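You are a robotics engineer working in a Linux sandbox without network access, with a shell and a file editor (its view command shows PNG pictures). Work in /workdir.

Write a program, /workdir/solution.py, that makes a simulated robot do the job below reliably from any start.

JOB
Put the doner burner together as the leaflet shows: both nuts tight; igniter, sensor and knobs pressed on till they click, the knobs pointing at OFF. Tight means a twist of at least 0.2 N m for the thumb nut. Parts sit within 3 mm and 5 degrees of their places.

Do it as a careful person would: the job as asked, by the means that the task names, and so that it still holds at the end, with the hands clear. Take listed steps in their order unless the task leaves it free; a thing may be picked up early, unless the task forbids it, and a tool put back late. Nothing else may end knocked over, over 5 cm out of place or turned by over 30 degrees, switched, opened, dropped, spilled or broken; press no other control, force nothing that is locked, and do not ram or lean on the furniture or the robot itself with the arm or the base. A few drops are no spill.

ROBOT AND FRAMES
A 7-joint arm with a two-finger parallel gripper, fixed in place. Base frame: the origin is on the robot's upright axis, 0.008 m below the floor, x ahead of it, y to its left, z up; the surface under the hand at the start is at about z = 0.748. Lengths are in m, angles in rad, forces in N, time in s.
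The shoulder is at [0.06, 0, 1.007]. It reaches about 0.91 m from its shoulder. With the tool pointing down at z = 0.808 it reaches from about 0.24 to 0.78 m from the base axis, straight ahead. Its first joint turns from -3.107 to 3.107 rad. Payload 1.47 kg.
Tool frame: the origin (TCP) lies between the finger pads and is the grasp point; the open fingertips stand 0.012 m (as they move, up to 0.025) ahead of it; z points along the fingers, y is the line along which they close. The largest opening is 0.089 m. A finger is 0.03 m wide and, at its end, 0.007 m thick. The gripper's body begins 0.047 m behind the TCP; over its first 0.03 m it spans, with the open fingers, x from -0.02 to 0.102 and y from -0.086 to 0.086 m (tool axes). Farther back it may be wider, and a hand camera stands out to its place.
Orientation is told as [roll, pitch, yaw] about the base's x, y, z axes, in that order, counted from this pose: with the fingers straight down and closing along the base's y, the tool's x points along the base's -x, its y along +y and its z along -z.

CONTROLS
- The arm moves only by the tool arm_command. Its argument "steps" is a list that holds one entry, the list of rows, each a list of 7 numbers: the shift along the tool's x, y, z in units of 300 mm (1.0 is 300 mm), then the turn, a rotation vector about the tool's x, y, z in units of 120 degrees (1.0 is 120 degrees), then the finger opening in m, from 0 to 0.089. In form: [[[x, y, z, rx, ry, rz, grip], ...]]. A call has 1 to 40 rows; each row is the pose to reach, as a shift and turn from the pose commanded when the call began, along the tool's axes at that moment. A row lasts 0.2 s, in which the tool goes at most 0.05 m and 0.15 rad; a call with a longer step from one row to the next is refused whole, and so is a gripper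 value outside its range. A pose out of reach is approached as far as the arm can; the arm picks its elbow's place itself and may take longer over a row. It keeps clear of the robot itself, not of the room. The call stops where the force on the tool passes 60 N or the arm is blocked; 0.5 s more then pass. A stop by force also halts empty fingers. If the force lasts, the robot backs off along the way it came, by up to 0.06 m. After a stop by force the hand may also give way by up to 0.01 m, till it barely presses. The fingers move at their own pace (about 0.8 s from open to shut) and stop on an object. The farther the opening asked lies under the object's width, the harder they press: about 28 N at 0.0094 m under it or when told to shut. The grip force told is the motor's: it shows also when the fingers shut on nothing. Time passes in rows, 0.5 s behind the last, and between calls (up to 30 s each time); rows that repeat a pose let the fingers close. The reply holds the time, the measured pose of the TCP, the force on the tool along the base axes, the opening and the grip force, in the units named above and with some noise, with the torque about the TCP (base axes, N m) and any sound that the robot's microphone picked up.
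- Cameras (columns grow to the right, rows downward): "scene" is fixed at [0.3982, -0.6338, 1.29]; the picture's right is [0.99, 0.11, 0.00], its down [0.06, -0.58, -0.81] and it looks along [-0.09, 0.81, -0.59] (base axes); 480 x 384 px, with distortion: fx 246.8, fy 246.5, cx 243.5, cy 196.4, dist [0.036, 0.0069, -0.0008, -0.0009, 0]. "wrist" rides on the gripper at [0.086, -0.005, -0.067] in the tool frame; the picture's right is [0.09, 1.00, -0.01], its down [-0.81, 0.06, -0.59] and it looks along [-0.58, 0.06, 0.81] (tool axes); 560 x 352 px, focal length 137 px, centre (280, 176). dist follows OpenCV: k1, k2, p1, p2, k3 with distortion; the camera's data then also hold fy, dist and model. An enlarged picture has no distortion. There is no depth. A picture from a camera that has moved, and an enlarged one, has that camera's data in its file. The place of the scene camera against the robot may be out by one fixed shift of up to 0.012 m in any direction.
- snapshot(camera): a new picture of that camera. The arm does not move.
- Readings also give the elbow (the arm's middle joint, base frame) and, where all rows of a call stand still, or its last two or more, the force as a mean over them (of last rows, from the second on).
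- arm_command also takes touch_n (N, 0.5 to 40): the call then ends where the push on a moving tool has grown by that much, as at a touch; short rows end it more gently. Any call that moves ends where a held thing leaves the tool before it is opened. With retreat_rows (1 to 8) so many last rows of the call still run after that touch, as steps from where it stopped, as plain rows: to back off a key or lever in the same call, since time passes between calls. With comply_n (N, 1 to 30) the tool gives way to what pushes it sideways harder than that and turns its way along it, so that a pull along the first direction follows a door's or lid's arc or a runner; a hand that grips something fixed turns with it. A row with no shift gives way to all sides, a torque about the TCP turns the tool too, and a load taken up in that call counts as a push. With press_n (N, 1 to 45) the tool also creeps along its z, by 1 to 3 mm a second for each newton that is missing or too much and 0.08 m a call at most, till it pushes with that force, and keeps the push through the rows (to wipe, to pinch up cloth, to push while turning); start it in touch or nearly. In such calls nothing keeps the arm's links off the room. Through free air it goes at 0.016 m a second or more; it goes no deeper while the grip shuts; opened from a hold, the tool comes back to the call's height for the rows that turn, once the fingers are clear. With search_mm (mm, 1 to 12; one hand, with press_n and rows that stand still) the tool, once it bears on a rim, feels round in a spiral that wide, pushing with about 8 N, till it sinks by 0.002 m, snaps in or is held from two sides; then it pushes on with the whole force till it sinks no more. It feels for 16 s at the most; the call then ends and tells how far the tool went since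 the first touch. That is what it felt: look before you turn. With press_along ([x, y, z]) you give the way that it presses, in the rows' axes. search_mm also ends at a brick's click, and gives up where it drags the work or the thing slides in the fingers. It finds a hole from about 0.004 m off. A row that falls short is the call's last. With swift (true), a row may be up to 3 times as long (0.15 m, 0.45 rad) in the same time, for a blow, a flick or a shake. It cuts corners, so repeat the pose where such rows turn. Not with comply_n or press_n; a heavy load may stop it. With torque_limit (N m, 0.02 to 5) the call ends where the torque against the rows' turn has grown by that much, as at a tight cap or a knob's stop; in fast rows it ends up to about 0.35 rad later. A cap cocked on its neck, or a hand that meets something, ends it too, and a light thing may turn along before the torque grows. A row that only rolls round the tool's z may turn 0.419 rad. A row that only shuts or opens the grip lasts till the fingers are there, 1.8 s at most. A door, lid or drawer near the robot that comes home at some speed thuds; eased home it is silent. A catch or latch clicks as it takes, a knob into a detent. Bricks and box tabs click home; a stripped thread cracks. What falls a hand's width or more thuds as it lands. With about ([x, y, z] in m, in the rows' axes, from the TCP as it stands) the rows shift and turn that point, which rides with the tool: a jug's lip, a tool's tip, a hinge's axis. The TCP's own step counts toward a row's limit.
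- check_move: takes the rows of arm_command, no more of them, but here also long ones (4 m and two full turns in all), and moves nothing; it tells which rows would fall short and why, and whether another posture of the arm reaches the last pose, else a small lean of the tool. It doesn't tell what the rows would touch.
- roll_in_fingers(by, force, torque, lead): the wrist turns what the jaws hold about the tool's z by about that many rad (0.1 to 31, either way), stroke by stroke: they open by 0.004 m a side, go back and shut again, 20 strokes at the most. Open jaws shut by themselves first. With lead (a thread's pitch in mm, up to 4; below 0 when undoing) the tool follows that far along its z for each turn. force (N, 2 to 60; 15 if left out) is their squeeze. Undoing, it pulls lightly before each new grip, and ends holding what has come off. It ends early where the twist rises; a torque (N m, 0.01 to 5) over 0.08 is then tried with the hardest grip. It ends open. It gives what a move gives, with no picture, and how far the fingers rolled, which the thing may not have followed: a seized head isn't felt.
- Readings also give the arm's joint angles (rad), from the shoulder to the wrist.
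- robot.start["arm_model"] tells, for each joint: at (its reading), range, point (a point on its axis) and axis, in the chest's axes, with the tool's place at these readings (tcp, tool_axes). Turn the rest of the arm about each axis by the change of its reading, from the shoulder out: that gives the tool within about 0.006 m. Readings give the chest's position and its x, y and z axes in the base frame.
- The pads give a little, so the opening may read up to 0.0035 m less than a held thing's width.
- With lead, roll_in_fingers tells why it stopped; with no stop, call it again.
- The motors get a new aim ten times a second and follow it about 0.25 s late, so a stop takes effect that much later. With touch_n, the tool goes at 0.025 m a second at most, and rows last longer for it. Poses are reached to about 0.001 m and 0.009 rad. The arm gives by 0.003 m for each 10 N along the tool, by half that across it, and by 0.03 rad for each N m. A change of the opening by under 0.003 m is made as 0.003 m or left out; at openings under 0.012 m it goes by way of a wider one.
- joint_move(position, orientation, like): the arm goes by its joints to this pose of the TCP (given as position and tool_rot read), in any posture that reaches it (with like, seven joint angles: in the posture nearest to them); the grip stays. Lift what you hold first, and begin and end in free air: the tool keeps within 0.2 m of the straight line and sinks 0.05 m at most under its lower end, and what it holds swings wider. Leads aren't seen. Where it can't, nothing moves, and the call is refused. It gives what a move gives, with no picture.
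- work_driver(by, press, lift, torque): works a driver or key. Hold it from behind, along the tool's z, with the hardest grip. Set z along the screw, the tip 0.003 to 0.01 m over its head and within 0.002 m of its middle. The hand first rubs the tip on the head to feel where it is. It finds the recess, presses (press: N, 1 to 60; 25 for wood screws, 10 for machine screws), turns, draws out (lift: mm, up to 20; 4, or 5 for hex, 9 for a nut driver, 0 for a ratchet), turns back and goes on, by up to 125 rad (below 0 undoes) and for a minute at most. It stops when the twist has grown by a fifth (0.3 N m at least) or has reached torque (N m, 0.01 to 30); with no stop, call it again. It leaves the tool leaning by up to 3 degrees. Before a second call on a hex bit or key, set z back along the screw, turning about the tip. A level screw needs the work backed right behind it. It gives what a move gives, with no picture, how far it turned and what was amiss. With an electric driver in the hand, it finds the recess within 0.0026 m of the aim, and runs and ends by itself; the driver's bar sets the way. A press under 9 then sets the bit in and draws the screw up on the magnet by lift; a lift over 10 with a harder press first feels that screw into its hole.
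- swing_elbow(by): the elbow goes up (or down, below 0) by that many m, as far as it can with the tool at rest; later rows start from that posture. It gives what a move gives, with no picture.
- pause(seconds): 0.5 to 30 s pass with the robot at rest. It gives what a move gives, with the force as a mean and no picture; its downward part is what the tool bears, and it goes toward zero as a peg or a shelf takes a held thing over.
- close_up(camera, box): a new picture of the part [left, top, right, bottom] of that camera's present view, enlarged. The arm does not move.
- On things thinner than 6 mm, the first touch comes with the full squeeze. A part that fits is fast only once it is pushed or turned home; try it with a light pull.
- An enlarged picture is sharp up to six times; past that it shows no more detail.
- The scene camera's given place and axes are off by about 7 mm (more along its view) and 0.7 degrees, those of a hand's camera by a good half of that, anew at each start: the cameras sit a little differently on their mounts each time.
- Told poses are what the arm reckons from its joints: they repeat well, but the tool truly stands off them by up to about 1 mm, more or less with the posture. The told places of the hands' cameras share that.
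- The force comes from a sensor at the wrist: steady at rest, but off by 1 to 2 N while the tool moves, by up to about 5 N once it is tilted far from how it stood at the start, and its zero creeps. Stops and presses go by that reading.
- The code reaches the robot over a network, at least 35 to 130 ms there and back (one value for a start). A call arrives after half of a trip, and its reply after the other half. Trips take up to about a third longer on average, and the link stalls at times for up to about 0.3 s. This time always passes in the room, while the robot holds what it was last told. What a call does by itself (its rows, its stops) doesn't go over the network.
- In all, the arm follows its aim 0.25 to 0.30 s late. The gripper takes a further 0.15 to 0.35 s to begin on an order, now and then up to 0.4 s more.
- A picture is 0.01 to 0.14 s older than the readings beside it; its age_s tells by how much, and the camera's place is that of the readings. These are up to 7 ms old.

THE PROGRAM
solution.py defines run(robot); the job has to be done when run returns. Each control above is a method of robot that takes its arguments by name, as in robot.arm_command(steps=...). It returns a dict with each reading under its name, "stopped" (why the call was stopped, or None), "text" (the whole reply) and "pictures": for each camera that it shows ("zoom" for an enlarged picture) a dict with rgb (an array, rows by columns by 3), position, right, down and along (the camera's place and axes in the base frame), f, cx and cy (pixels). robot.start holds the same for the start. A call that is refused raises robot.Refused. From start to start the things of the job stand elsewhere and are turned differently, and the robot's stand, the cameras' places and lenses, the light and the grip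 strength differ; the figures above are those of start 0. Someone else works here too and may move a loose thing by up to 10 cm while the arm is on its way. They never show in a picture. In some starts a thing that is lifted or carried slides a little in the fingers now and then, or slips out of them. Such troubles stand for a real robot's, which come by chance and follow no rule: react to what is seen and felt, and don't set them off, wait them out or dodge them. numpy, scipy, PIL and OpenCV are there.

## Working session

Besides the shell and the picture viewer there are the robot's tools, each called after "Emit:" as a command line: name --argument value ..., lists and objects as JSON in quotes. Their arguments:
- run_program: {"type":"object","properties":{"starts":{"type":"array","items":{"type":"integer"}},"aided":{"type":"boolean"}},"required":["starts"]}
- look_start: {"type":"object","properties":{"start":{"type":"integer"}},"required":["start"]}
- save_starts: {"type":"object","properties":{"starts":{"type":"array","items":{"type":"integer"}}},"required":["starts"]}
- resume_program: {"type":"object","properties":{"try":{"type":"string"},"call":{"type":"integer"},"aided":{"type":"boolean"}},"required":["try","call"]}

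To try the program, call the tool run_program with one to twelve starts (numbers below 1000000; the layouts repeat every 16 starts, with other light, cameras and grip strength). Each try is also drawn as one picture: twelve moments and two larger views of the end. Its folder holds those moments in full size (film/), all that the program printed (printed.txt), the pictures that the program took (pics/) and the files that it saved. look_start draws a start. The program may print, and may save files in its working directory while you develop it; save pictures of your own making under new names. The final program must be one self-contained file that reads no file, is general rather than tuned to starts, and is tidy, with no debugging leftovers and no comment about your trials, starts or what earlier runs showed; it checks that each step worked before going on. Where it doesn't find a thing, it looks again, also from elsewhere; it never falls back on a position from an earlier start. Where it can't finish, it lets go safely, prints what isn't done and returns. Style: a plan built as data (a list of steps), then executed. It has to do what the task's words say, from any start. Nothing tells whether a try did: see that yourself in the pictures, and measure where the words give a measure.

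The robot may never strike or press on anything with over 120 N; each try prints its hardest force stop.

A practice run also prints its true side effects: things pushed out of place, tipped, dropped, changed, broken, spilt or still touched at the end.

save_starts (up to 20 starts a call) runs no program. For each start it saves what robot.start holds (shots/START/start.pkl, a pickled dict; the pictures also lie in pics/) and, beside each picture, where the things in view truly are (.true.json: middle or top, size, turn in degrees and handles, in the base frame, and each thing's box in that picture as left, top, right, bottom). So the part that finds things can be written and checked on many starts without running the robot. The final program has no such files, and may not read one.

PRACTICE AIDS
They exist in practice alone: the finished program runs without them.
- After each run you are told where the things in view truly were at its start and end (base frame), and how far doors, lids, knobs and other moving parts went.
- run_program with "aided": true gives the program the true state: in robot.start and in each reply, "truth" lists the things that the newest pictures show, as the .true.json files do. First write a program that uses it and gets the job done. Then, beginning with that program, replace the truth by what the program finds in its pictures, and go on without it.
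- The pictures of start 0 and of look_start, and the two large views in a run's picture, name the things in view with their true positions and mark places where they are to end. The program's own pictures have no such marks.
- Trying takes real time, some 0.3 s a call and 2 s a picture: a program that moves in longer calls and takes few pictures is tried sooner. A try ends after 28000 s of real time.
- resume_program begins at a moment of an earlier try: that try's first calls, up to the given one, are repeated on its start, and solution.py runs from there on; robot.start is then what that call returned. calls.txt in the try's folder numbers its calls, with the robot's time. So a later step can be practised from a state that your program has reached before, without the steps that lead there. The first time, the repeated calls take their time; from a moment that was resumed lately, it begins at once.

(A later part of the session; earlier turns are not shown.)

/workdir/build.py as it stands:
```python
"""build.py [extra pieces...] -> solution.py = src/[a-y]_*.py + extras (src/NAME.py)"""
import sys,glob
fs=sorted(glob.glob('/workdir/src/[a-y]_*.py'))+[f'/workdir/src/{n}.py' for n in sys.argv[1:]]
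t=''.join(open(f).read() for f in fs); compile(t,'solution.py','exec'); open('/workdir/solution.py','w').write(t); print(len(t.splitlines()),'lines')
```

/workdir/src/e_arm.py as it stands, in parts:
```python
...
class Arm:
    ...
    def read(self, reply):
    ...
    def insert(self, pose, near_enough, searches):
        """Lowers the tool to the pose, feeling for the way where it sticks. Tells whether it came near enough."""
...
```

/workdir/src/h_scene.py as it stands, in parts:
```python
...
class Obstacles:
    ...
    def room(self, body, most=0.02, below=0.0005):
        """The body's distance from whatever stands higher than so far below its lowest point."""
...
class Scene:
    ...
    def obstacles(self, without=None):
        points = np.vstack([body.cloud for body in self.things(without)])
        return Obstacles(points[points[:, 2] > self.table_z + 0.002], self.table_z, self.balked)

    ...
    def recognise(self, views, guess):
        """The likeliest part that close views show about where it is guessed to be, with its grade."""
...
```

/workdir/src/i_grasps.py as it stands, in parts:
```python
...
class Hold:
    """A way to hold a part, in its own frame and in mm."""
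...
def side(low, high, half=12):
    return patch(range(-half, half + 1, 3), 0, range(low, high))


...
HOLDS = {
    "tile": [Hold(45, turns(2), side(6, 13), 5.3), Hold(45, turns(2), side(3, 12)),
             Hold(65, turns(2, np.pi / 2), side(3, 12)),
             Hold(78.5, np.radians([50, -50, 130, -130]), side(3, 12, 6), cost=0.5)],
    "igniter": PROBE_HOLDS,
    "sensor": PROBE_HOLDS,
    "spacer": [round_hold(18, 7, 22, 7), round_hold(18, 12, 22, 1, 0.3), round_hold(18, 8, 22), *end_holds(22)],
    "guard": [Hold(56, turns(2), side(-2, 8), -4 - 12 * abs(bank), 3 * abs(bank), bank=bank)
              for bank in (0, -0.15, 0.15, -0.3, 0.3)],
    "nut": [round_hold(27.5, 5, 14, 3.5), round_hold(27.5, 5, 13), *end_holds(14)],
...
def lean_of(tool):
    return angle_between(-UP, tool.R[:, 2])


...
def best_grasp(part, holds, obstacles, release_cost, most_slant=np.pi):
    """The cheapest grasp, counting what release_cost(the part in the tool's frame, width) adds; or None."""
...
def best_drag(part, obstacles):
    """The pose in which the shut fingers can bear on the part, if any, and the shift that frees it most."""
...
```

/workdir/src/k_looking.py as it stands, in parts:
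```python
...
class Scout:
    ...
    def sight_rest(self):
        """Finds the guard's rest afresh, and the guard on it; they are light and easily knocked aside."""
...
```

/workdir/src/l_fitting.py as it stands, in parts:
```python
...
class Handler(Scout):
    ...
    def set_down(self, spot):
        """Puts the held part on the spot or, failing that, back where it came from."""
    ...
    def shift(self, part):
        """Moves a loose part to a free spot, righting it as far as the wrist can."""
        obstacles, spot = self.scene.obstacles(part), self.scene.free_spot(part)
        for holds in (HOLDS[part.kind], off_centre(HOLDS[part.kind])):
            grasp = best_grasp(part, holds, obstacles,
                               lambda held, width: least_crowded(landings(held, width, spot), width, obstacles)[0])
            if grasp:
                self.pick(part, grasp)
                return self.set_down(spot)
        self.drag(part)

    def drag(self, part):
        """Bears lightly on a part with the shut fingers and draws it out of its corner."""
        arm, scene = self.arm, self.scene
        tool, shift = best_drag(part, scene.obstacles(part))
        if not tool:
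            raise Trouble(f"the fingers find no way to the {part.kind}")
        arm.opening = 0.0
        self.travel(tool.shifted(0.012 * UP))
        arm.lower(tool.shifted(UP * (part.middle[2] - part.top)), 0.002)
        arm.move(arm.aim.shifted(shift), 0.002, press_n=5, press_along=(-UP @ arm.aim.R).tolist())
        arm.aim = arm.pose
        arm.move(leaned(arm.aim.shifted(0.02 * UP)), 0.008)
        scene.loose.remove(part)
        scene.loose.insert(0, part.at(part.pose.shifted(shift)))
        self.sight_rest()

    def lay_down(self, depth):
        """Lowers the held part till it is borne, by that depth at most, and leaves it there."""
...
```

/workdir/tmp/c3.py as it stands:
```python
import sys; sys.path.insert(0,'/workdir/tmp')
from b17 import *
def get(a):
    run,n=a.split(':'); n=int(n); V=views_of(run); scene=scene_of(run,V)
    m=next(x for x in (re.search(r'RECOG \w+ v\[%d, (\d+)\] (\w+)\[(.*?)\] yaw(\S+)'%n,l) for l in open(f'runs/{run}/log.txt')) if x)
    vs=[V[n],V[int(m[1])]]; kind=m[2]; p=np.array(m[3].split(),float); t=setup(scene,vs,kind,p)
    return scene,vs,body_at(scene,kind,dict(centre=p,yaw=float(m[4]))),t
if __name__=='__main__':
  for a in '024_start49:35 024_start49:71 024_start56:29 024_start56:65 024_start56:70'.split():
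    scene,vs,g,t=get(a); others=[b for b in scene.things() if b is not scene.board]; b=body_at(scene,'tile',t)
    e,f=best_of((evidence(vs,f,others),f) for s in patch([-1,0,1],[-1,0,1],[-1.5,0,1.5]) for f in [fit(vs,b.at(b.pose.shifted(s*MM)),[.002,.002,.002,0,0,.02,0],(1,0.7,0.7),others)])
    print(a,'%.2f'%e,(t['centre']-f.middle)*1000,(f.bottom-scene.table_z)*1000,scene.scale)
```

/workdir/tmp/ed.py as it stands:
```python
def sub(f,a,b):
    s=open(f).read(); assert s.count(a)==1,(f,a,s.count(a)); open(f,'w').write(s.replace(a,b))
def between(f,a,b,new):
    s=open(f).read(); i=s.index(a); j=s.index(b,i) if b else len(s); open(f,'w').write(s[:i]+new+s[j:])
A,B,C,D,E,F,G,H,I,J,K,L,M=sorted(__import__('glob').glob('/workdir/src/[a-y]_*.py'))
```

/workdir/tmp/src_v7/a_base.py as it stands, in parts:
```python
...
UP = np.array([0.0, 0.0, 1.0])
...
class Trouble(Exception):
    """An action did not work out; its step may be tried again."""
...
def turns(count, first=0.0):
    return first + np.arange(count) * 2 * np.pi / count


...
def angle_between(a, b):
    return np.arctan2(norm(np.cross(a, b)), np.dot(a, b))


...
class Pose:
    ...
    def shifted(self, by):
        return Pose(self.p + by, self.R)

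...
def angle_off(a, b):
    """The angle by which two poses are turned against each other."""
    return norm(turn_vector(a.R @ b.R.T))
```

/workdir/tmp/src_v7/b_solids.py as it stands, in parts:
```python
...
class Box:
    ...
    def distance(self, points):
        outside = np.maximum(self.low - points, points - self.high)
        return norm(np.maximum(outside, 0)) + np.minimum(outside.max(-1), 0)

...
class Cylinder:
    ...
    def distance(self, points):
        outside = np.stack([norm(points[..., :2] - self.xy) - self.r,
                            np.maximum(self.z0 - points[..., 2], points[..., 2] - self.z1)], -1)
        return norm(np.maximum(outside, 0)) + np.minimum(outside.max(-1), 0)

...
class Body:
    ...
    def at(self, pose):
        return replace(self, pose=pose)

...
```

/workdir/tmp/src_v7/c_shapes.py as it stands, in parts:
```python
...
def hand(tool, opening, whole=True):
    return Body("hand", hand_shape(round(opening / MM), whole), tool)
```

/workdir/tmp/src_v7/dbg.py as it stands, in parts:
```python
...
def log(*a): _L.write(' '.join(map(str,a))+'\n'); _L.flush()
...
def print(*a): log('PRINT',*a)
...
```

```bash
cd /workdir && python3 - <<'E'
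exec(open('/workdir/tmp/ed.py').read())
sub(I,'''    "guard": [Hold(56, turns(2), side(-2, 8), -4 - 12 * abs(bank), 3 * abs(bank), bank=bank)
              for bank in (0, -0.15, 0.15, -0.3, 0.3)],''','''    "guard": [Hold(56, turns(2), side(-2 - 3 * abs(n), 8), -4 - 3 * abs(n), 0.2 * abs(n), bank=0.15 * n)
              for n in range(-2, 3)],''')
sub(L,'''    def drag(self, part):
        """Bears lightly on a part with the shut fingers and draws it out of its corner."""
        arm, scene = self.arm, self.scene
        tool, shift = best_drag(part, scene.obstacles(part))
        if not tool:
            raise Trouble(f"the fingers find no way to the {part.kind}")
''','''    def drag(self, part):
        """Bears lightly on a part with the shut fingers and draws it out of its corner, if they find room."""
        arm, scene = self.arm, self.scene
        tool, shift = best_drag(part, scene.obstacles(part))
        if not tool:
            return False
''')
sub(L,'''        scene.loose.insert(0, part.at(part.pose.shifted(shift)))
        self.sight_rest()
''','''        scene.loose.insert(0, part.at(part.pose.shifted(shift)))
        self.sight_rest()
        return True
''')
sub(L,'''                return self.set_down(spot)
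        self.drag(part)
''','''                return self.set_down(spot)
        beside = [body for body in self.scene.loose if body is not part and body.distance(part.cloud).min() < 0.02]
        if not any(map(self.drag, [part, *beside])):
            raise Trouble(f"the fingers find no way to the {part.kind}")
''')
E
cat > tmp/q.py <<'E'
import sys; sys.path.insert(0,'/workdir/tmp')
from c3 import *
np.set_printoptions(precision=3)
for run in ('034_start79','034_start81','024_start48','024_start49','024_start50','024_start51','024_start52'):
  ns=[re.search(r'v\[(\d+)',l)[1] for l in open(f'runs/{run}/log.txt') if 'RECOG inspect' in l and 'guard[' in l]
  for n in ns[:4]:
    scene,vs,g,t=get(f'{run}:{n}')
    gr,part=scene.recognise(vs,g)
    ob=scene.obstacles(); t0=time.time()
    G=best_grasp(part,HOLDS['guard'],ob,lambda h,w:angle_between(-h.axis,UP))
    print(run,n,'%.2f'%gr,'tilt %.0f'%np.degrees(angle_between(part.axis,UP)),G and ('lean %.0f'%np.degrees(lean_of(G.tool)),G.cost,G.opening-G.width,hand(G.tool,G.opening).bottom-scene.table_z,np.degrees(angle_off(G.tool*G.held.pose,part.pose))),time.time()-t0)
E
python3 tmp/q.py
```

```text
034_start79 111 1.23 tilt 0 ('lean 0', np.float64(0.0), np.float64(0.013999999999999999), np.float64(0.014013756959153967), np.float64(7.72235408352499e-16)) 0.40720367431640625
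034_start79 115 1.10 tilt 15 None 0.4534444808959961
034_start79 118 1.17 tilt 15 ('lean 2', np.float64(0.55625), np.float64(0.013999999999999999), np.float64(0.005833737770976066), np.float64(17.188733853924703)) 0.3399477005004883
034_start79 121 1.10 tilt 15 ('lean 14', np.float64(0.5333333333333334), np.float64(0.014000000000000005), np.float64(0.004844433921577851), np.float64(8.594366926962344)) 0.3960998058319092
034_start81 105 1.13 tilt 0 ('lean 0', np.float64(0.0), np.float64(0.013999999999999999), np.float64(0.015321381521270827), np.float64(2.3399497217225297e-16)) 0.4140586853027344
034_start81 109 1.15 tilt 17 None 0.4646272659301758
034_start81 112 1.08 tilt 17 ('lean 12', np.float64(0.4905982905982906), np.float64(0.0049999999999999975), np.float64(0.003327383696337005), np.float64(8.594366926962344)) 0.3944692611694336
034_start81 115 1.17 tilt 17 ('lean 0', np.float64(0.49375), np.float64(0.009000000000000001), np.float64(0.004315330468395939), np.float64(17.188733853924695)) 0.3187105655670166
024_start48 29 1.18 tilt 3 ('lean 3', np.float64(0.0), np.float64(0.013999999999999999), np.float64(0.013423654571162347), np.float64(2.1082448141579154e-16)) 0.35689711570739746
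024_start48 103 1.18 tilt 3 ('lean 3', np.float64(0.0), np.float64(0.014000000000000005), np.float64(0.01332096184735132), np.float64(4.03413390030555e-16)) 0.2919611930847168
024_start49 113 1.25 tilt 0 ('lean 0', np.float64(0.0), np.float64(0.014000000000000005), np.float64(0.01575593357855687), np.float64(7.602247014098987e-16)) 0.43714094161987305
024_start50 29 1.10 tilt 1 ('lean 17', np.float64(0.65), np.float64(0.014000000000000005), np.float64(0.005461566555993058), np.float64(17.188733853924703)) 0.4194645881652832
024_start50 109 0.97 tilt 6 ('lean 6', np.float64(0.0), np.float64(0.014000000000000005), np.float64(0.01007796941553929), np.float64(4.1547411984885756e-15)) 0.3589668273925781
024_start51 29 1.18 tilt 6 ('lean 6', np.float64(0.0), np.float64(0.014000000000000005), np.float64(0.009352079095472643), np.float64(1.403502524451819e-14)) 0.33744072914123535
024_start51 105 1.17 tilt 6 ('lean 6', np.float64(0.0), np.float64(0.013999999999999999), np.float64(0.009247802410530914), np.float64(4.813074648793584e-15)) 0.3137784004211426
024_start52 29 0.98 tilt 4 ('lean 4', np.float64(0.0), np.float64(0.014000000000000005), np.float64(0.010034916698187124), np.float64(2.7326066744584663e-16)) 0.2937784194946289
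024_start52 117 1.10 tilt 4 ('lean 4', np.float64(0.0), np.float64(0.013999999999999999), np.float64(0.01018981308158895), np.float64(2.6961039399269127e-16)) 0.32448530197143555
```

```bash
cd /workdir && python3 build.py dbg
```

```text
2123 lines
```

Emit:
run_program --starts '[96,97,98,99,100,101,102,103,104,105,106,107]'

```text
start 96: the program ran to its end; ended at 1243 s after 721 calls; force stops 0; side effects: none; picture: runs/035_start96/film.png
truly, at the start (base frame, m): burner case middle [0.644, 0.073, 0.79], turned -98.0 degrees; burner tile middle [0.332, 0.197, 0.754], turned 71.0 degrees; burner tile middle [0.359, 0.438, 0.754], turned -8.0 degrees; burner tile middle [0.586, 0.398, 0.754], turned -162.0 degrees; burner tile middle [0.519, 0.446, 0.754], turned 31.0 degrees; burner guard middle [0.483, 0.131, 0.766], turned -83.0 degrees; spacer middle [0.496, -0.077, 0.758], turned -118.0 degrees; spacer middle [0.779, 0.026, 0.758], turned 4.0 degrees; thumb nut middle [0.748, -0.321, 0.754], turned 58.0 degrees; gas knob middle [0.54, -0.276, 0.769], turned -105.0 degrees; spark igniter middle [0.623, -0.317, 0.779], turned -154.0 degrees; thumb nut middle [0.405, -0.324, 0.754], turned -178.0 degrees; gas knob middle [0.576, -0.343, 0.769], turned -19.0 degrees; flame sensor middle [0.641, -0.277, 0.779], turned -18.0 degrees; guard rest middle [0.467, 0.154, 0.755], turned -66.0 degrees
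truly, at the end (base frame, m): burner case middle [0.644, 0.073, 0.79], turned -98.0 degrees; burner tile middle [0.682, 0.112, 0.796], turned 82.0 degrees; burner tile middle [0.674, 0.046, 0.796], turned 82.0 degrees; burner tile middle [0.665, -0.02, 0.796], turned -98.0 degrees; burner tile middle [0.692, 0.178, 0.796], turned 82.0 degrees; burner guard middle [0.679, 0.078, 0.814], turned -98.0 degrees; spacer middle [0.699, 0.231, 0.8], turned -22.0 degrees; thumb nut middle [0.699, 0.232, 0.825], turned 169.0 degrees; gas knob middle [0.595, -0.029, 0.808], turned -98.0 degrees; spark igniter middle [0.645, 0.151, 0.815], turned 15.0 degrees; thumb nut middle [0.657, -0.073, 0.825], turned -82.0 degrees; gas knob middle [0.628, 0.206, 0.808], turned -97.0 degrees; flame sensor middle [0.627, 0.019, 0.815], turned 3.0 degrees; parts board middle [0.586, -0.248, 0.758], turned -71.0 degrees; guard rest middle [0.466, 0.154, 0.755], turned -66.0 degrees; burner leaflet middle [0.882, 0.184, 0.883], turned -79.0 degrees

start 97: the program ran to its end; ended at 1319 s after 788 calls; force stops 0; side effects: none; picture: runs/035_start97/film.png
truly, at the start (base frame, m): burner case middle [0.653, 0.353, 0.779], turned -88.0 degrees; burner tile middle [0.37, 0.539, 0.743], turned 109.0 degrees; burner tile middle [0.25, 0.558, 0.743], turned -46.0 degrees; burner tile middle [0.461, 0.592, 0.743], turned -130.0 degrees; burner tile middle [0.284, 0.317, 0.743], turned 132.0 degrees; burner guard middle [0.498, 0.238, 0.755], turned -85.0 degrees; spacer middle [0.449, 0.097, 0.747], turned 6.0 degrees; spacer middle [0.428, 0.137, 0.747], turned -36.0 degrees; thumb nut middle [0.495, -0.123, 0.743], turned 59.0 degrees; gas knob middle [0.581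, -0.068, 0.757], turned -107.0 degrees; spark igniter middle [0.678, -0.118, 0.768], turned -22.0 degrees; thumb nut middle [0.751, 0.019, 0.743], turned -85.0 degrees; gas knob middle [0.737, -0.086, 0.75], turned -21.0 degrees; flame sensor middle [0.658, -0.076, 0.768], turned -64.0 degrees; guard rest middle [0.511, 0.247, 0.744], turned -78.0 degrees
truly, at the end (base frame, m): burner case middle [0.652, 0.353, 0.779], turned -87.0 degrees; burner tile middle [0.689, 0.267, 0.784], turned 93.0 degrees; burner tile middle [0.686, 0.333, 0.784], turned -87.0 degrees; burner tile middle [0.683, 0.398, 0.784], turned -87.0 degrees; burner tile middle [0.68, 0.464, 0.784], turned 93.0 degrees; burner guard middle [0.685, 0.365, 0.802], turned -87.0 degrees; spacer middle [0.677, 0.518, 0.788], turned -64.0 degrees; thumb nut middle [0.692, 0.214, 0.813], turned 63.0 degrees; gas knob middle [0.612, 0.479, 0.796], turned -87.0 degrees; spark igniter middle [0.639, 0.429, 0.803], turned 26.0 degrees; thumb nut middle [0.677, 0.517, 0.813], turned -80.0 degrees; gas knob middle [0.623, 0.245, 0.796], turned -87.0 degrees; flame sensor middle [0.645, 0.298, 0.803], turned -28.0 degrees; guard rest middle [0.511, 0.247, 0.744], turned -78.0 degrees; burner leaflet middle [0.92, 0.239, 0.88], turned -73.0 degrees

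start 98: the program ran to its end; ended at 1349 s after 816 calls; force stops 0; side effects: none; picture: runs/035_start98/film.png
truly, at the start (base frame, m): burner case middle [0.676, -0.073, 0.786], turned -114.0 degrees; burner tile middle [0.802, 0.209, 0.745], turned -75.0 degrees; burner tile middle [0.682, 0.259, 0.745], turned 68.0 degrees; burner tile middle [0.454, 0.054, 0.745], turned 118.0 degrees; burner tile middle [0.408, 0.22, 0.745], turned 1.0 degrees; burner guard middle [0.52, 0.03, 0.756], turned 66.0 degrees; spacer middle [0.494, -0.58, 0.75], turned 85.0 degrees; spacer middle [0.417, -0.151, 0.75], turned -106.0 degrees; thumb nut middle [0.485, -0.456, 0.754], turned 28.0 degrees; gas knob middle [0.429, -0.359, 0.761], turned 130.0 degrees; spark igniter middle [0.538, -0.398, 0.773], turned 173.0 degrees; thumb nut middle [0.63, -0.338, 0.745], turned 138.0 degrees; gas knob middle [0.272, -0.366, 0.753], turned -113.0 degrees; flame sensor middle [0.53, -0.459, 0.773], turned -173.0 degrees; parts board middle [0.507, -0.371, 0.75], turned -108.0 degrees; guard rest middle [0.54, 0.02, 0.745], turned -109.0 degrees
truly, at the end (base frame, m): burner case middle [0.676, -0.073, 0.786], turned -114.0 degrees; burner tile middle [0.67, -0.178, 0.792], turned -114.0 degrees; burner tile middle [0.762, 0.026, 0.792], turned 66.0 degrees; burner tile middle [0.701, -0.11, 0.792], turned -114.0 degrees; burner tile middle [0.731, -0.042, 0.792], turned 66.0 degrees; burner guard middle [0.715, -0.077, 0.812], turned 66.0 degrees; spacer middle [0.786, 0.08, 0.796], turned -166.0 degrees; spacer middle [0.644, -0.234, 0.796], turned 179.0 degrees; thumb nut middle [0.787, 0.08, 0.824], turned -17.0 degrees; gas knob middle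 [0.702, 0.076, 0.805], turned -115.0 degrees; spark igniter middle [0.703, 0.011, 0.813], turned -138.0 degrees; thumb nut middle [0.644, -0.234, 0.824], turned 19.0 degrees; gas knob middle [0.591, -0.167, 0.805], turned -114.0 degrees; flame sensor middle [0.641, -0.125, 0.813], turned -135.0 degrees; guard rest middle [0.541, 0.02, 0.745], turned -109.0 degrees; parts board middle [0.507, -0.371, 0.75], turned -108.0 degrees

start 99: the program ran to its end; ended at 1251 s after 698 calls; force stops 0; side effects: none; picture: runs/035_start99/film.png
truly, at the start (base frame, m): burner case middle [0.673, -0.03, 0.794], turned -86.0 degrees; burner tile middle [0.684, 0.238, 0.755], turned 22.0 degrees; burner tile middle [0.324, 0.369, 0.755], turned 171.0 degrees; burner tile middle [0.426, 0.393, 0.755], turned -137.0 degrees; burner tile middle [0.514, 0.265, 0.755], turned -121.0 degrees; burner guard middle [0.413, -0.043, 0.766], turned 107.0 degrees; spacer middle [0.355, -0.281, 0.76], turned -52.0 degrees; spacer middle [0.591, -0.316, 0.768], turned -127.0 degrees; thumb nut middle [0.699, -0.525, 0.756], turned 103.0 degrees; gas knob middle [0.466, -0.349, 0.767], turned 177.0 degrees; spark igniter middle [0.613, -0.377, 0.782], turned 108.0 degrees; thumb nut middle [0.479, -0.249, 0.756], turned -1.0 degrees; gas knob middle [0.589, -0.424, 0.771], turned -57.0 degrees; flame sensor middle [0.629, -0.474, 0.782], turned -63.0 degrees; guard rest middle [0.435, -0.027, 0.756], turned -68.0 degrees
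truly, at the end (base frame, m): burner case middle [0.673, -0.03, 0.794], turned -86.0 degrees; burner tile middle [0.71, -0.05, 0.799], turned -86.0 degrees; burner tile middle [0.704, 0.02, 0.799], turned 94.0 degrees; burner tile middle [0.699, 0.091, 0.799], turned -86.0 degrees; burner tile middle [0.715, -0.12, 0.799], turned 95.0 degrees; burner guard middle [0.707, -0.015, 0.819], turned 94.0 degrees; spacer middle [0.695, 0.147, 0.804], turned -95.0 degrees; thumb nut middle [0.694, 0.147, 0.83], turned -65.0 degrees; gas knob middle [0.645, -0.146, 0.812], turned -85.0 degrees; spark igniter middle [0.656, 0.052, 0.819], turned -159.0 degrees; thumb nut middle [0.719, -0.178, 0.83], turned 107.0 degrees; gas knob middle [0.626, 0.105, 0.812], turned -86.0 degrees; flame sensor middle [0.667, -0.089, 0.819], turned -27.0 degrees; burner leaflet middle [0.87, -0.003, 0.878], turned -88.0 degrees; guard rest middle [0.435, -0.027, 0.756], turned -68.0 degrees; parts board middle [0.572, -0.385, 0.76], turned -76.0 degrees

start 100: the program ran to its end; ended at 506 s after 303 calls; force stops 0; side effects: none; picture: runs/035_start100/film.png
truly, at the start (base frame, m): burner case middle [0.678, 0.143, 0.788], turned -88.0 degrees; burner tile middle [0.71, 0.514, 0.75], turned -97.0 degrees; burner tile middle [0.426, 0.462, 0.75], turned -149.0 degrees; burner tile middle [0.568, 0.521, 0.75], turned -44.0 degrees; burner tile middle [0.345, 0.214, 0.75], turned -25.0 degrees; burner guard middle [0.498, 0.119, 0.759], turned 105.0 degrees; spacer middle [0.441, 0.007, 0.754], turned -97.0 degrees; spacer middle [0.367, -0.063, 0.754], turned -54.0 degrees; thumb nut middle [0.724, -0.133, 0.758], turned -93.0 degrees; gas knob middle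 [0.64, -0.244, 0.765], turned -57.0 degrees; spark igniter middle [0.64, -0.31, 0.777], turned -4.0 degrees; thumb nut middle [0.43, -0.144, 0.75], turned 124.0 degrees; gas knob middle [0.556, -0.414, 0.757], turned -156.0 degrees; flame sensor middle [0.689, -0.231, 0.777], turned 18.0 degrees; parts board middle [0.641, -0.208, 0.754], turned -101.0 degrees; guard rest middle [0.521, 0.13, 0.75], turned -77.0 degrees
truly, at the end (base frame, m): burner case middle [0.678, 0.143, 0.788], turned -88.0 degrees; burner tile middle [0.73, 0.588, 0.75], turned -97.0 degrees; burner tile middle [0.709, 0.263, 0.794], turned -87.0 degrees; burner tile middle [0.711, 0.192, 0.794], turned 92.0 degrees; burner tile middle [0.714, 0.122, 0.794], turned 92.0 degrees; burner guard middle [0.498, 0.119, 0.759], turned 105.0 degrees; spacer middle [0.441, 0.007, 0.754], turned -97.0 degrees; spacer middle [0.367, -0.063, 0.754], turned -54.0 degrees; thumb nut middle [0.724, -0.133, 0.758], turned -93.0 degrees; gas knob middle [0.64, -0.244, 0.765], turned -57.0 degrees; spark igniter middle [0.64, -0.31, 0.777], turned -4.0 degrees; thumb nut middle [0.43, -0.144, 0.75], turned 124.0 degrees; gas knob middle [0.556, -0.414, 0.757], turned -156.0 degrees; flame sensor middle [0.689, -0.231, 0.777], turned 18.0 degrees; guard rest middle [0.521, 0.13, 0.75], turned -77.0 degrees

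start 101: the program ran to its end; ended at 1197 s after 675 calls; force stops 0; side effects: none; picture: runs/035_start101/film.png
truly, at the start (base frame, m): burner case middle [0.63, -0.271, 0.786], turned -106.0 degrees; burner tile middle [0.742, 0.105, 0.748], turned 71.0 degrees; burner tile middle [0.41, -0.015, 0.748], turned -47.0 degrees; burner tile middle [0.708, 0.006, 0.748], turned -10.0 degrees; burner tile middle [0.511, -0.026, 0.748], turned -50.0 degrees; burner guard middle [0.453, -0.285, 0.759], turned 54.0 degrees; spacer middle [0.492, -0.518, 0.76], turned 146.0 degrees; spacer middle [0.426, -0.727, 0.753], turned -8.0 degrees; thumb nut middle [0.612, -0.51, 0.749], turned 66.0 degrees; gas knob middle [0.279, -0.405, 0.756], turned -144.0 degrees; spark igniter middle [0.472, -0.615, 0.774], turned 153.0 degrees; thumb nut middle [0.431, -0.489, 0.757], turned -10.0 degrees; gas knob middle [0.304, -0.657, 0.756], turned 108.0 degrees; flame sensor middle [0.482, -0.665, 0.774], turned -102.0 degrees; guard rest middle [0.443, -0.277, 0.749], turned -106.0 degrees
truly, at the end (base frame, m): burner case middle [0.628, -0.27, 0.786], turned -107.0 degrees; burner tile middle [0.673, -0.236, 0.791], turned -107.0 degrees; burner tile middle [0.694, -0.171, 0.791], turned 73.0 degrees; burner tile middle [0.634, -0.367, 0.791], turned -107.0 degrees; burner tile middle [0.653, -0.301, 0.791], turned -107.0 degrees; burner guard middle [0.664, -0.269, 0.81], turned 73.0 degrees; spacer middle [0.71, -0.119, 0.795], turned 158.0 degrees; thumb nut middle [0.709, -0.119, 0.82], turned 40.0 degrees; gas knob middle [0.633, -0.133, 0.803], turned -107.0 degrees; spark igniter middle [0.642, -0.191, 0.81], turned -162.0 degrees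; thumb nut middle [0.617, -0.419, 0.82], turned -52.0 degrees; gas knob middle [0.562, -0.364, 0.803], turned -107.0 degrees; flame sensor middle [0.602, -0.321, 0.81], turned -72.0 degrees; guard rest middle [0.443, -0.277, 0.749], turned -106.0 degrees; burner leaflet middle [0.879, -0.374, 0.868], turned -117.0 degrees; parts board middle [0.455, -0.591, 0.753], turned -108.0 degrees

start 102: the program ran to its end; ended at 1248 s after 712 calls; force stops 0; side effects: none; picture: runs/035_start102/film.png
truly, at the start (base frame, m): burner case middle [0.678, 0.138, 0.793], turned -80.0 degrees; burner tile middle [0.605, 0.526, 0.753], turned 151.0 degrees; burner tile middle [0.594, 0.443, 0.753], turned -33.0 degrees; burner tile middle [0.513, 0.38, 0.753], turned -2.0 degrees; burner tile middle [0.378, 0.187, 0.753], turned -12.0 degrees; burner guard middle [0.474, 0.124, 0.764], turned 87.0 degrees; spacer middle [0.493, -0.129, 0.766], turned -79.0 degrees; spacer middle [0.74, -0.291, 0.757], turned -171.0 degrees; thumb nut middle [0.482, -0.213, 0.761], turned -171.0 degrees; gas knob middle [0.548, -0.21, 0.769], turned 32.0 degrees; spark igniter middle [0.625, -0.23, 0.781], turned 138.0 degrees; thumb nut middle [0.322, -0.283, 0.753], turned 114.0 degrees; gas knob middle [0.581, -0.324, 0.769], turned -35.0 degrees; flame sensor middle [0.61, -0.303, 0.781], turned 61.0 degrees; parts board middle [0.566, -0.227, 0.757], turned -73.0 degrees
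truly, at the end (base frame, m): burner case middle [0.678, 0.138, 0.793], turned -80.0 degrees; burner tile middle [0.731, 0.049, 0.799], turned 100.0 degrees; burner tile middle [0.693, 0.265, 0.799], turned 100.0 degrees; burner tile middle [0.706, 0.192, 0.799], turned 100.0 degrees; burner tile middle [0.719, 0.12, 0.799], turned 100.0 degrees; burner guard middle [0.713, 0.157, 0.819], turned 100.0 degrees; spacer middle [0.683, 0.324, 0.803], turned -132.0 degrees; thumb nut middle [0.683, 0.323, 0.83], turned -149.0 degrees; gas knob middle [0.662, 0.015, 0.812], turned -80.0 degrees; spark igniter middle [0.653, 0.22, 0.82], turned -167.0 degrees; thumb nut middle [0.742, -0.01, 0.83], turned 129.0 degrees; gas knob middle [0.617, 0.272, 0.812], turned -81.0 degrees; flame sensor middle [0.679, 0.076, 0.82], turned 42.0 degrees; guard rest middle [0.488, 0.114, 0.753], turned -80.0 degrees; burner leaflet middle [0.913, 0.234, 0.888], turned -82.0 degrees; parts board middle [0.566, -0.227, 0.757], turned -73.0 degrees

start 103: the program ran to its end; ended at 1271 s after 749 calls; force stops 0; side effects: none; picture: runs/035_start103/film.png
truly, at the start (base frame, m): burner case middle [0.656, 0.205, 0.791], turned -84.0 degrees; burner tile middle [0.473, 0.682, 0.754], turned 43.0 degrees; burner tile middle [0.709, 0.5, 0.754], turned -161.0 degrees; burner tile middle [0.31, 0.418, 0.754], turned -37.0 degrees; burner tile middle [0.547, 0.479, 0.754], turned -9.0 degrees; burner guard middle [0.507, 0.182, 0.767], turned -91.0 degrees; spacer middle [0.644, -0.034, 0.759], turned -124.0 degrees; spacer middle [0.778, -0.038, 0.759], turned 15.0 degrees; thumb nut middle [0.408, -0.205, 0.755], turned 69.0 degrees; gas knob middle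 [0.491, -0.183, 0.761], turned -140.0 degrees; spark igniter middle [0.671, -0.196, 0.78], turned 10.0 degrees; thumb nut middle [0.42, 0.116, 0.755], turned 6.0 degrees; gas knob middle [0.64, -0.231, 0.769], turned -50.0 degrees; flame sensor middle [0.713, -0.215, 0.78], turned 79.0 degrees; guard rest middle [0.499, 0.172, 0.756], turned -69.0 degrees
truly, at the end (base frame, m): burner case middle [0.656, 0.205, 0.791], turned -84.0 degrees; burner tile middle [0.7, 0.121, 0.796], turned 96.0 degrees; burner tile middle [0.684, 0.254, 0.796], turned -84.0 degrees; burner tile middle [0.692, 0.186, 0.796], turned -84.0 degrees; burner tile middle [0.677, 0.32, 0.796], turned 96.0 degrees; burner guard middle [0.689, 0.22, 0.815], turned -84.0 degrees; spacer middle [0.671, 0.374, 0.801], turned 51.0 degrees; thumb nut middle [0.671, 0.374, 0.825], turned -20.0 degrees; gas knob middle [0.634, 0.094, 0.808], turned -83.0 degrees; spark igniter middle [0.638, 0.282, 0.815], turned 77.0 degrees; thumb nut middle [0.705, 0.066, 0.825], turned -162.0 degrees; gas knob middle [0.607, 0.331, 0.808], turned -84.0 degrees; flame sensor middle [0.653, 0.149, 0.815], turned 124.0 degrees; burner leaflet middle [0.895, 0.182, 0.891], turned -76.0 degrees; guard rest middle [0.499, 0.172, 0.756], turned -69.0 degrees; parts board middle [0.62, -0.168, 0.759], turned -65.0 degrees

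start 104: the program ran to its end; ended at 1506 s after 864 calls; force stops 0; side effects: none; picture: runs/035_start104/film.png
truly, at the start (base frame, m): burner case middle [0.725, 0.194, 0.792], turned -73.0 degrees; burner tile middle [0.438, 0.471, 0.755], turned -44.0 degrees; burner tile middle [0.682, 0.459, 0.755], turned -125.0 degrees; burner tile middle [0.344, 0.226, 0.755], turned 30.0 degrees; burner tile middle [0.467, 0.629, 0.755], turned 122.0 degrees; burner guard middle [0.517, 0.262, 0.766], turned -96.0 degrees; spacer middle [0.523, -0.252, 0.76], turned 158.0 degrees; spacer middle [0.62, -0.015, 0.76], turned -13.0 degrees; gas knob middle [0.55, -0.112, 0.763], turned -166.0 degrees; gas knob middle [0.627, -0.259, 0.77], turned 16.0 degrees; guard rest middle [0.537, 0.266, 0.756], turned -86.0 degrees
truly, at the end (base frame, m): burner case middle [0.724, 0.195, 0.792], turned -73.0 degrees; burner tile middle [0.724, 0.312, 0.798], turned -73.0 degrees; burner tile middle [0.763, 0.183, 0.798], turned 107.0 degrees; burner tile middle [0.744, 0.248, 0.798], turned 106.0 degrees; burner tile middle [0.782, 0.118, 0.798], turned -73.0 degrees; burner guard middle [0.753, 0.216, 0.817], turned 107.0 degrees; spacer middle [0.709, 0.366, 0.802], turned -155.0 degrees; thumb nut middle [0.798, 0.066, 0.827], turned -169.0 degrees; gas knob middle [0.653, 0.311, 0.81], turned -74.0 degrees; spark igniter middle [0.692, 0.267, 0.817], turned -17.0 degrees; thumb nut middle [0.709, 0.365, 0.827], turned -156.0 degrees; gas knob middle [0.722, 0.08, 0.81], turned -73.0 degrees; flame sensor middle [0.731, 0.138, 0.817], turned 125.0 degrees; burner leaflet middle [0.944, 0.252, 0.873], turned -78.0 degrees; parts board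 middle [0.689, -0.153, 0.76], turned -85.0 degrees; guard rest middle [0.537, 0.266, 0.756], turned -86.0 degrees

start 105: the program ran to its end; ended at 1163 s after 722 calls; force stops 0; side effects: none; picture: runs/035_start105/film.png
truly, at the start (base frame, m): burner case middle [0.709, 0.038, 0.793], turned -92.0 degrees; burner tile middle [0.519, 0.399, 0.755], turned 79.0 degrees; burner tile middle [0.385, 0.11, 0.755], turned 13.0 degrees; burner tile middle [0.511, 0.263, 0.755], turned 142.0 degrees; burner tile middle [0.629, 0.404, 0.755], turned -86.0 degrees; burner guard middle [0.535, 0.022, 0.767], turned 113.0 degrees; spacer middle [0.439, -0.005, 0.76], turned 130.0 degrees; spacer middle [0.724, -0.378, 0.76], turned -22.0 degrees; thumb nut middle [0.753, -0.258, 0.756], turned 45.0 degrees; gas knob middle [0.516, -0.254, 0.77], turned -168.0 degrees; spark igniter middle [0.595, -0.392, 0.782], turned -113.0 degrees; thumb nut middle [0.489, -0.012, 0.756], turned 118.0 degrees; gas knob middle [0.62, -0.462, 0.763], turned -117.0 degrees; flame sensor middle [0.597, -0.299, 0.782], turned 80.0 degrees; parts board middle [0.538, -0.302, 0.76], turned -71.0 degrees; guard rest middle [0.554, 0.027, 0.756], turned -80.0 degrees
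truly, at the end (base frame, m): burner case middle [0.709, 0.038, 0.793], turned -92.0 degrees; burner tile middle [0.741, -0.056, 0.799], turned -92.0 degrees; burner tile middle [0.744, 0.014, 0.799], turned 88.0 degrees; burner tile middle [0.749, 0.154, 0.799], turned -92.0 degrees; burner tile middle [0.745, 0.084, 0.799], turned -92.0 degrees; burner guard middle [0.745, 0.048, 0.818], turned -92.0 degrees; spacer middle [0.751, 0.21, 0.803], turned 127.0 degrees; thumb nut middle [0.75, 0.21, 0.829], turned -153.0 degrees; gas knob middle [0.678, 0.176, 0.811], turned -92.0 degrees; spark igniter middle [0.702, 0.12, 0.819], turned -55.0 degrees; thumb nut middle [0.739, -0.112, 0.829], turned -120.0 degrees; gas knob middle [0.67, -0.072, 0.811], turned -92.0 degrees; flame sensor middle [0.697, -0.019, 0.819], turned 104.0 degrees; guard rest middle [0.554, 0.027, 0.756], turned -80.0 degrees; parts board middle [0.538, -0.302, 0.76], turned -71.0 degrees; burner leaflet middle [0.961, 0.111, 0.876], turned -72.0 degrees

start 106: the program ran to its end; ended at 1328 s after 813 calls; force stops 0; side effects: none; picture: runs/035_start106/film.png
truly, at the start (base frame, m): burner case middle [0.723, 0.026, 0.778], turned -85.0 degrees; burner tile middle [0.593, 0.542, 0.738], turned -160.0 degrees; burner tile middle [0.763, 0.371, 0.738], turned -91.0 degrees; burner tile middle [0.444, 0.381, 0.738], turned -8.0 degrees; burner tile middle [0.629, 0.341, 0.738], turned -35.0 degrees; burner guard middle [0.55, 0.078, 0.75], turned 83.0 degrees; spacer middle [0.503, -0.154, 0.743], turned -39.0 degrees; spacer middle [0.381, -0.31, 0.743], turned 161.0 degrees; thumb nut middle [0.759, -0.297, 0.739], turned -57.0 degrees; gas knob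 middle [0.624, -0.367, 0.754], turned -52.0 degrees; spark igniter middle [0.687, -0.37, 0.766], turned 158.0 degrees; thumb nut middle [0.594, -0.256, 0.747], turned -117.0 degrees; gas knob middle [0.549, -0.477, 0.746], turned 153.0 degrees; flame sensor middle [0.67, -0.305, 0.766], turned -55.0 degrees; guard rest middle [0.55, 0.078, 0.739], turned -97.0 degrees
truly, at the end (base frame, m): burner case middle [0.723, 0.026, 0.778], turned -85.0 degrees; burner tile middle [0.762, 0.005, 0.784], turned 95.0 degrees; burner tile middle [0.767, -0.068, 0.784], turned 94.0 degrees; burner tile middle [0.75, 0.151, 0.784], turned 95.0 degrees; burner tile middle [0.756, 0.078, 0.784], turned 95.0 degrees; burner guard middle [0.758, 0.041, 0.804], turned 95.0 degrees; spacer middle [0.745, 0.21, 0.789], turned -153.0 degrees; thumb nut middle [0.745, 0.21, 0.816], turned -14.0 degrees; gas knob middle [0.674, 0.165, 0.797], turned -85.0 degrees; spark igniter middle [0.706, 0.11, 0.805], turned -166.0 degrees; thumb nut middle [0.772, -0.127, 0.816], turned -95.0 degrees; gas knob middle [0.695, -0.095, 0.797], turned -85.0 degrees; flame sensor middle [0.718, -0.035, 0.805], turned -45.0 degrees; guard rest middle [0.55, 0.078, 0.739], turned -97.0 degrees; burner leaflet middle [0.968, 0.053, 0.854], turned -84.0 degrees; parts board middle [0.606, -0.306, 0.743], turned -73.0 degrees

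start 107: the program ran to its end; ended at 1332 s after 722 calls; force stops 0; side effects: none; picture: runs/035_start107/film.png
truly, at the start (base frame, m): burner case middle [0.649, 0.099, 0.777], turned -64.0 degrees; burner tile middle [0.355, 0.44, 0.738], turned -44.0 degrees; burner tile middle [0.754, 0.421, 0.738], turned -36.0 degrees; burner tile middle [0.659, 0.355, 0.738], turned 155.0 degrees; burner tile middle [0.531, 0.398, 0.738], turned -7.0 degrees; burner guard middle [0.456, 0.095, 0.75], turned 103.0 degrees; spacer middle [0.527, -0.105, 0.742], turned -84.0 degrees; spacer middle [0.528, -0.393, 0.742], turned -148.0 degrees; thumb nut middle [0.463, -0.45, 0.738], turned 146.0 degrees; gas knob middle [0.344, -0.25, 0.745], turned 162.0 degrees; spark igniter middle [0.694, -0.357, 0.765], turned 56.0 degrees; thumb nut middle [0.421, -0.386, 0.738], turned -51.0 degrees; gas knob middle [0.631, -0.373, 0.753], turned -22.0 degrees; flame sensor middle [0.719, -0.375, 0.765], turned -119.0 degrees; parts board middle [0.648, -0.333, 0.742], turned -55.0 degrees
truly, at the end (base frame, m): burner case middle [0.649, 0.098, 0.777], turned -64.0 degrees; burner tile middle [0.724, 0.029, 0.783], turned 116.0 degrees; burner tile middle [0.661, 0.157, 0.783], turned 115.0 degrees; burner tile middle [0.692, 0.093, 0.783], turned 116.0 degrees; burner tile middle [0.629, 0.222, 0.783], turned -64.0 degrees; burner guard middle [0.676, 0.125, 0.803], turned -64.0 degrees; spacer middle [0.604, 0.274, 0.787], turned 3.0 degrees; thumb nut middle [0.603, 0.274, 0.814], turned 149.0 degrees; gas knob middle [0.667, -0.023, 0.796], turned -64.0 degrees; spark igniter middle [0.603, 0.169, 0.803], turned 95.0 degrees; thumb nut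 middle [0.749, -0.025, 0.814], turned -82.0 degrees; gas knob middle [0.554, 0.208, 0.796], turned -64.0 degrees; flame sensor middle [0.666, 0.04, 0.803], turned -78.0 degrees; burner leaflet middle [0.938, 0.05, 0.863], turned -86.0 degrees; guard rest middle [0.442, 0.118, 0.738], turned -72.0 degrees; parts board middle [0.648, -0.333, 0.742], turned -55.0 degrees
```

```bash
cd /workdir; ./sm 035; grep -E "STEP|RECOG|PICK|PRINT|match" runs/035_start100/log.txt | tail -50 | cut -c1-200
```

```text
== /workdir/runs/035_start100 14 steps
PRINT tile 2: the fingers did not get hold of the tile
  SETDOWN tile
PRINT tile 3: the arm was stopped (stopped in row 15: the held thing left the tool; the commanded pose is now the measured one)
PRINT tile 3: the arm was stopped (stopped in row 1: the held thing left the tool; the commanded pose is now the measured one)
PRINT DRAG tile[0.7297 0.5877 0.75  ] yaw83 tilt2
PRINT tile 4: the fingers find no way to the tile
PRINT DRAG tile[0.7303 0.5883 0.7489] yaw83 tilt0
PRINT tile 4: the fingers find no way to the tile
PRINT DRAG tile[0.7303 0.5881 0.7498] yaw83 tilt0
PRINT tile 4: the fingers find no way to the tile
PRINT DRAG tile[0.7301 0.588  0.7498] yaw83 tilt0
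PRINT tile 4: the fingers find no way to the tile
PRINT DRAG tile[0.7303 0.5879 0.7498] yaw83 tilt0
PRINT tile 4: the fingers find no way to the tile
PRINT DRAG tile[0.7302 0.5879 0.7498] yaw83 tilt0
PRINT tile 4: the fingers find no way to the tile
PRINT DRAG tile[0.7302 0.5882 0.7489] yaw83 tilt0
PRINT tile 4: the fingers find no way to the tile
PRINT DRAG tile[0.7303 0.588  0.7496] yaw83 tilt0
PRINT tile 4: the fingers find no way to the tile
PRINT Stopped: tile 4 failed time and again. Not done: tile 4, igniter, sensor, spacer 1, spacer 2, guard, nut 1, nut 2, knob 1, knob 2.

== /workdir/runs/035_start101 13 steps
TTTTTTTTTTTTTTTT
== /workdir/runs/035_start102 15 steps
  SETDOWN tile
PRINT tile 4: the arm was stopped (stopped in row 12: the held thing left the tool; the commanded pose is now the measured one)
PRINT knob 1: the arm was stopped (stopped in row 3: the held thing left the tool; the commanded pose is now the measured one)
TTTTTTTTTTTTFTTT
== /workdir/runs/035_start103 14 steps
PRINT tile 2: the fingers did not get hold of the tile
  SETDOWN tile
TTTTFTFTTTTTFTTT
== /workdir/runs/035_start104 14 steps
PRINT tile 2: the tile does not go in
  SETDOWN tile
FTTTTTTTTTTTTTTT
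== /workdir/runs/035_start105 13 steps
TTTTFTTFTTTTTTTT
== /workdir/runs/035_start106 14 steps
  SETDOWN tile
PRINT knob 1: the arm was stopped (stopped in row 4: the held thing left the tool; the commanded pose is now the measured one)
TTTTTTTTTTTTTTTF
== /workdir/runs/035_start107 14 steps
PRINT tile 2: the fingers did not get hold of the tile
  SETDOWN tile
TTTTTTTTTTTTTTTT
== /workdir/runs/035_start96 16 steps
PRINT tile 4: the fingers did not get hold of the tile
PRINT tile 4: the arm was stopped (stopped in row 11: the held thing left the tool; the commanded pose is now the measured one)
PRINT igniter: the arm was stopped (stopped in row 4: the held thing left the tool; the commanded pose is now the measured one)
TTTTTTTTTTTTTTTT
== /workdir/runs/035_start97 13 steps
TTTTTTTFTTFTTTTT
== /workdir/runs/035_start98 14 steps
PRINT tile 1: the fingers did not get hold of the tile
  SETDOWN tile
TTTTTTTTTTTTTTTT
== /workdir/runs/035_start99 14 steps
PRINT tile 4: the fingers met something on their way to the tile
TTTTTTTTTTTTTTTT
STEP tile 4 cpu77
  RECOG inspect v[80, 81] tile[0.7297 0.5877 0.75  ] yaw83 tilt2 -> tile[0.7303 0.5883 0.7489] yaw83 tilt0 1.08 
PRINT DRAG tile[0.7303 0.5883 0.7489] yaw83 tilt0
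PRINT tile 4: the fingers find no way to the tile
    match sight_rest v[82] 0.47 rest[0.5255 0.1308 0.7501] yaw103 tilt0 
    match sight_rest v[82] 0.67 guard[0.4978 0.118  0.7604] yaw105 tilt0 
    match sight_rest v[82] 0.71 guard[0.4976 0.1186 0.7594] yaw105 tilt4 
STEP tile 4 cpu80
  RECOG inspect v[83, 84] tile[0.7303 0.5883 0.7489] yaw83 tilt0 -> tile[0.7303 0.5881 0.7498] yaw83 tilt0 1.01 
PRINT DRAG tile[0.7303 0.5881 0.7498] yaw83 tilt0
PRINT tile 4: the fingers find no way to the tile
    match sight_rest v[85] 0.52 rest[0.5266 0.1317 0.75  ] yaw105 tilt0 
    match sight_rest v[85] 0.68 guard[0.4974 0.1183 0.7604] yaw105 tilt0 
    match sight_rest v[85] 0.81 guard[0.4976 0.1186 0.7594] yaw105 tilt4 
STEP tile 4 cpu83
  RECOG inspect v[86, 87] tile[0.7303 0.5881 0.7498] yaw83 tilt0 -> tile[0.7301 0.588  0.7498] yaw83 tilt0 1.06 
PRINT DRAG tile[0.7301 0.588  0.7498] yaw83 tilt0
PRINT tile 4: the fingers find no way to the tile
    match sight_rest v[88] 0.51 rest[0.5265 0.1316 0.75  ] yaw105 tilt0 
    match sight_rest v[88] 0.65 guard[0.4974 0.1183 0.7604] yaw105 tilt0 
    match sight_rest v[88] 0.82 guard[0.4976 0.1186 0.7594] yaw105 tilt4 
STEP tile 4 cpu85
  RECOG inspect v[89, 90] tile[0.7301 0.588  0.7498] yaw83 tilt0 -> tile[0.7303 0.5879 0.7498] yaw83 tilt0 1.07 
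PRINT DRAG tile[0.7303 0.5879 0.7498] yaw83 tilt0
PRINT tile 4: the fingers find no way to the tile
    match sight_rest v[91] 0.51 rest[0.5265 0.132  0.75  ] yaw105 tilt0 
    match sight_rest v[91] 0.67 guard[0.4976 0.1183 0.7604] yaw105 tilt0 
    match sight_rest v[91] 0.82 guard[0.4976 0.1186 0.7594] yaw105 tilt4 
STEP tile 4 cpu87
  RECOG inspect v[92, 93] tile[0.7303 0.5879 0.7498] yaw83 tilt0 -> tile[0.7302 0.5879 0.7498] yaw83 tilt0 1.09 
PRINT DRAG tile[0.7302 0.5879 0.7498] yaw83 tilt0
PRINT tile 4: the fingers find no way to the tile
    match sight_rest v[94] 0.52 rest[0.5261 0.1336 0.7499] yaw105 tilt0 
    match sight_rest v[94] 0.65 guard[0.4977 0.1183 0.7604] yaw105 tilt0 
    match sight_rest v[94] 0.79 guard[0.4976 0.1186 0.7594] yaw105 tilt4 
STEP tile 4 cpu90
  RECOG inspect v[95, 96] tile[0.7302 0.5879 0.7498] yaw83 tilt0 -> tile[0.7302 0.5882 0.7489] yaw83 tilt0 1.07 
PRINT DRAG tile[0.7302 0.5882 0.7489] yaw83 tilt0
PRINT tile 4: the fingers find no way to the tile
    match sight_rest v[97] 0.48 rest[0.5263 0.1334 0.7499] yaw105 tilt0 
    match sight_rest v[97] 0.69 guard[0.498  0.118  0.7604] yaw105 tilt0 
    match sight_rest v[97] 0.69 guard[0.4976 0.1186 0.7594] yaw105 tilt4 
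STEP tile 4 cpu92
  RECOG inspect v[98, 99] tile[0.7302 0.5882 0.7489] yaw83 tilt0 -> tile[0.7303 0.588  0.7496] yaw83 tilt0 0.98 
PRINT DRAG tile[0.7303 0.588  0.7496] yaw83 tilt0
PRINT tile 4: the fingers find no way to the tile
    match sight_rest v[100] 0.51 rest[0.5262 0.1313 0.75  ] yaw105 tilt0 
    match sight_rest v[100] 0.67 guard[0.4973 0.118  0.7604] yaw105 tilt0 
    match sight_rest v[100] 0.74 guard[0.4976 0.1186 0.7594] yaw105 tilt4 
PRINT Stopped: tile 4 failed time and again. Not done: tile 4, igniter, sensor, spacer 1, spacer 2, guard, nut 1, nut 2, knob 1, knob 2.
```

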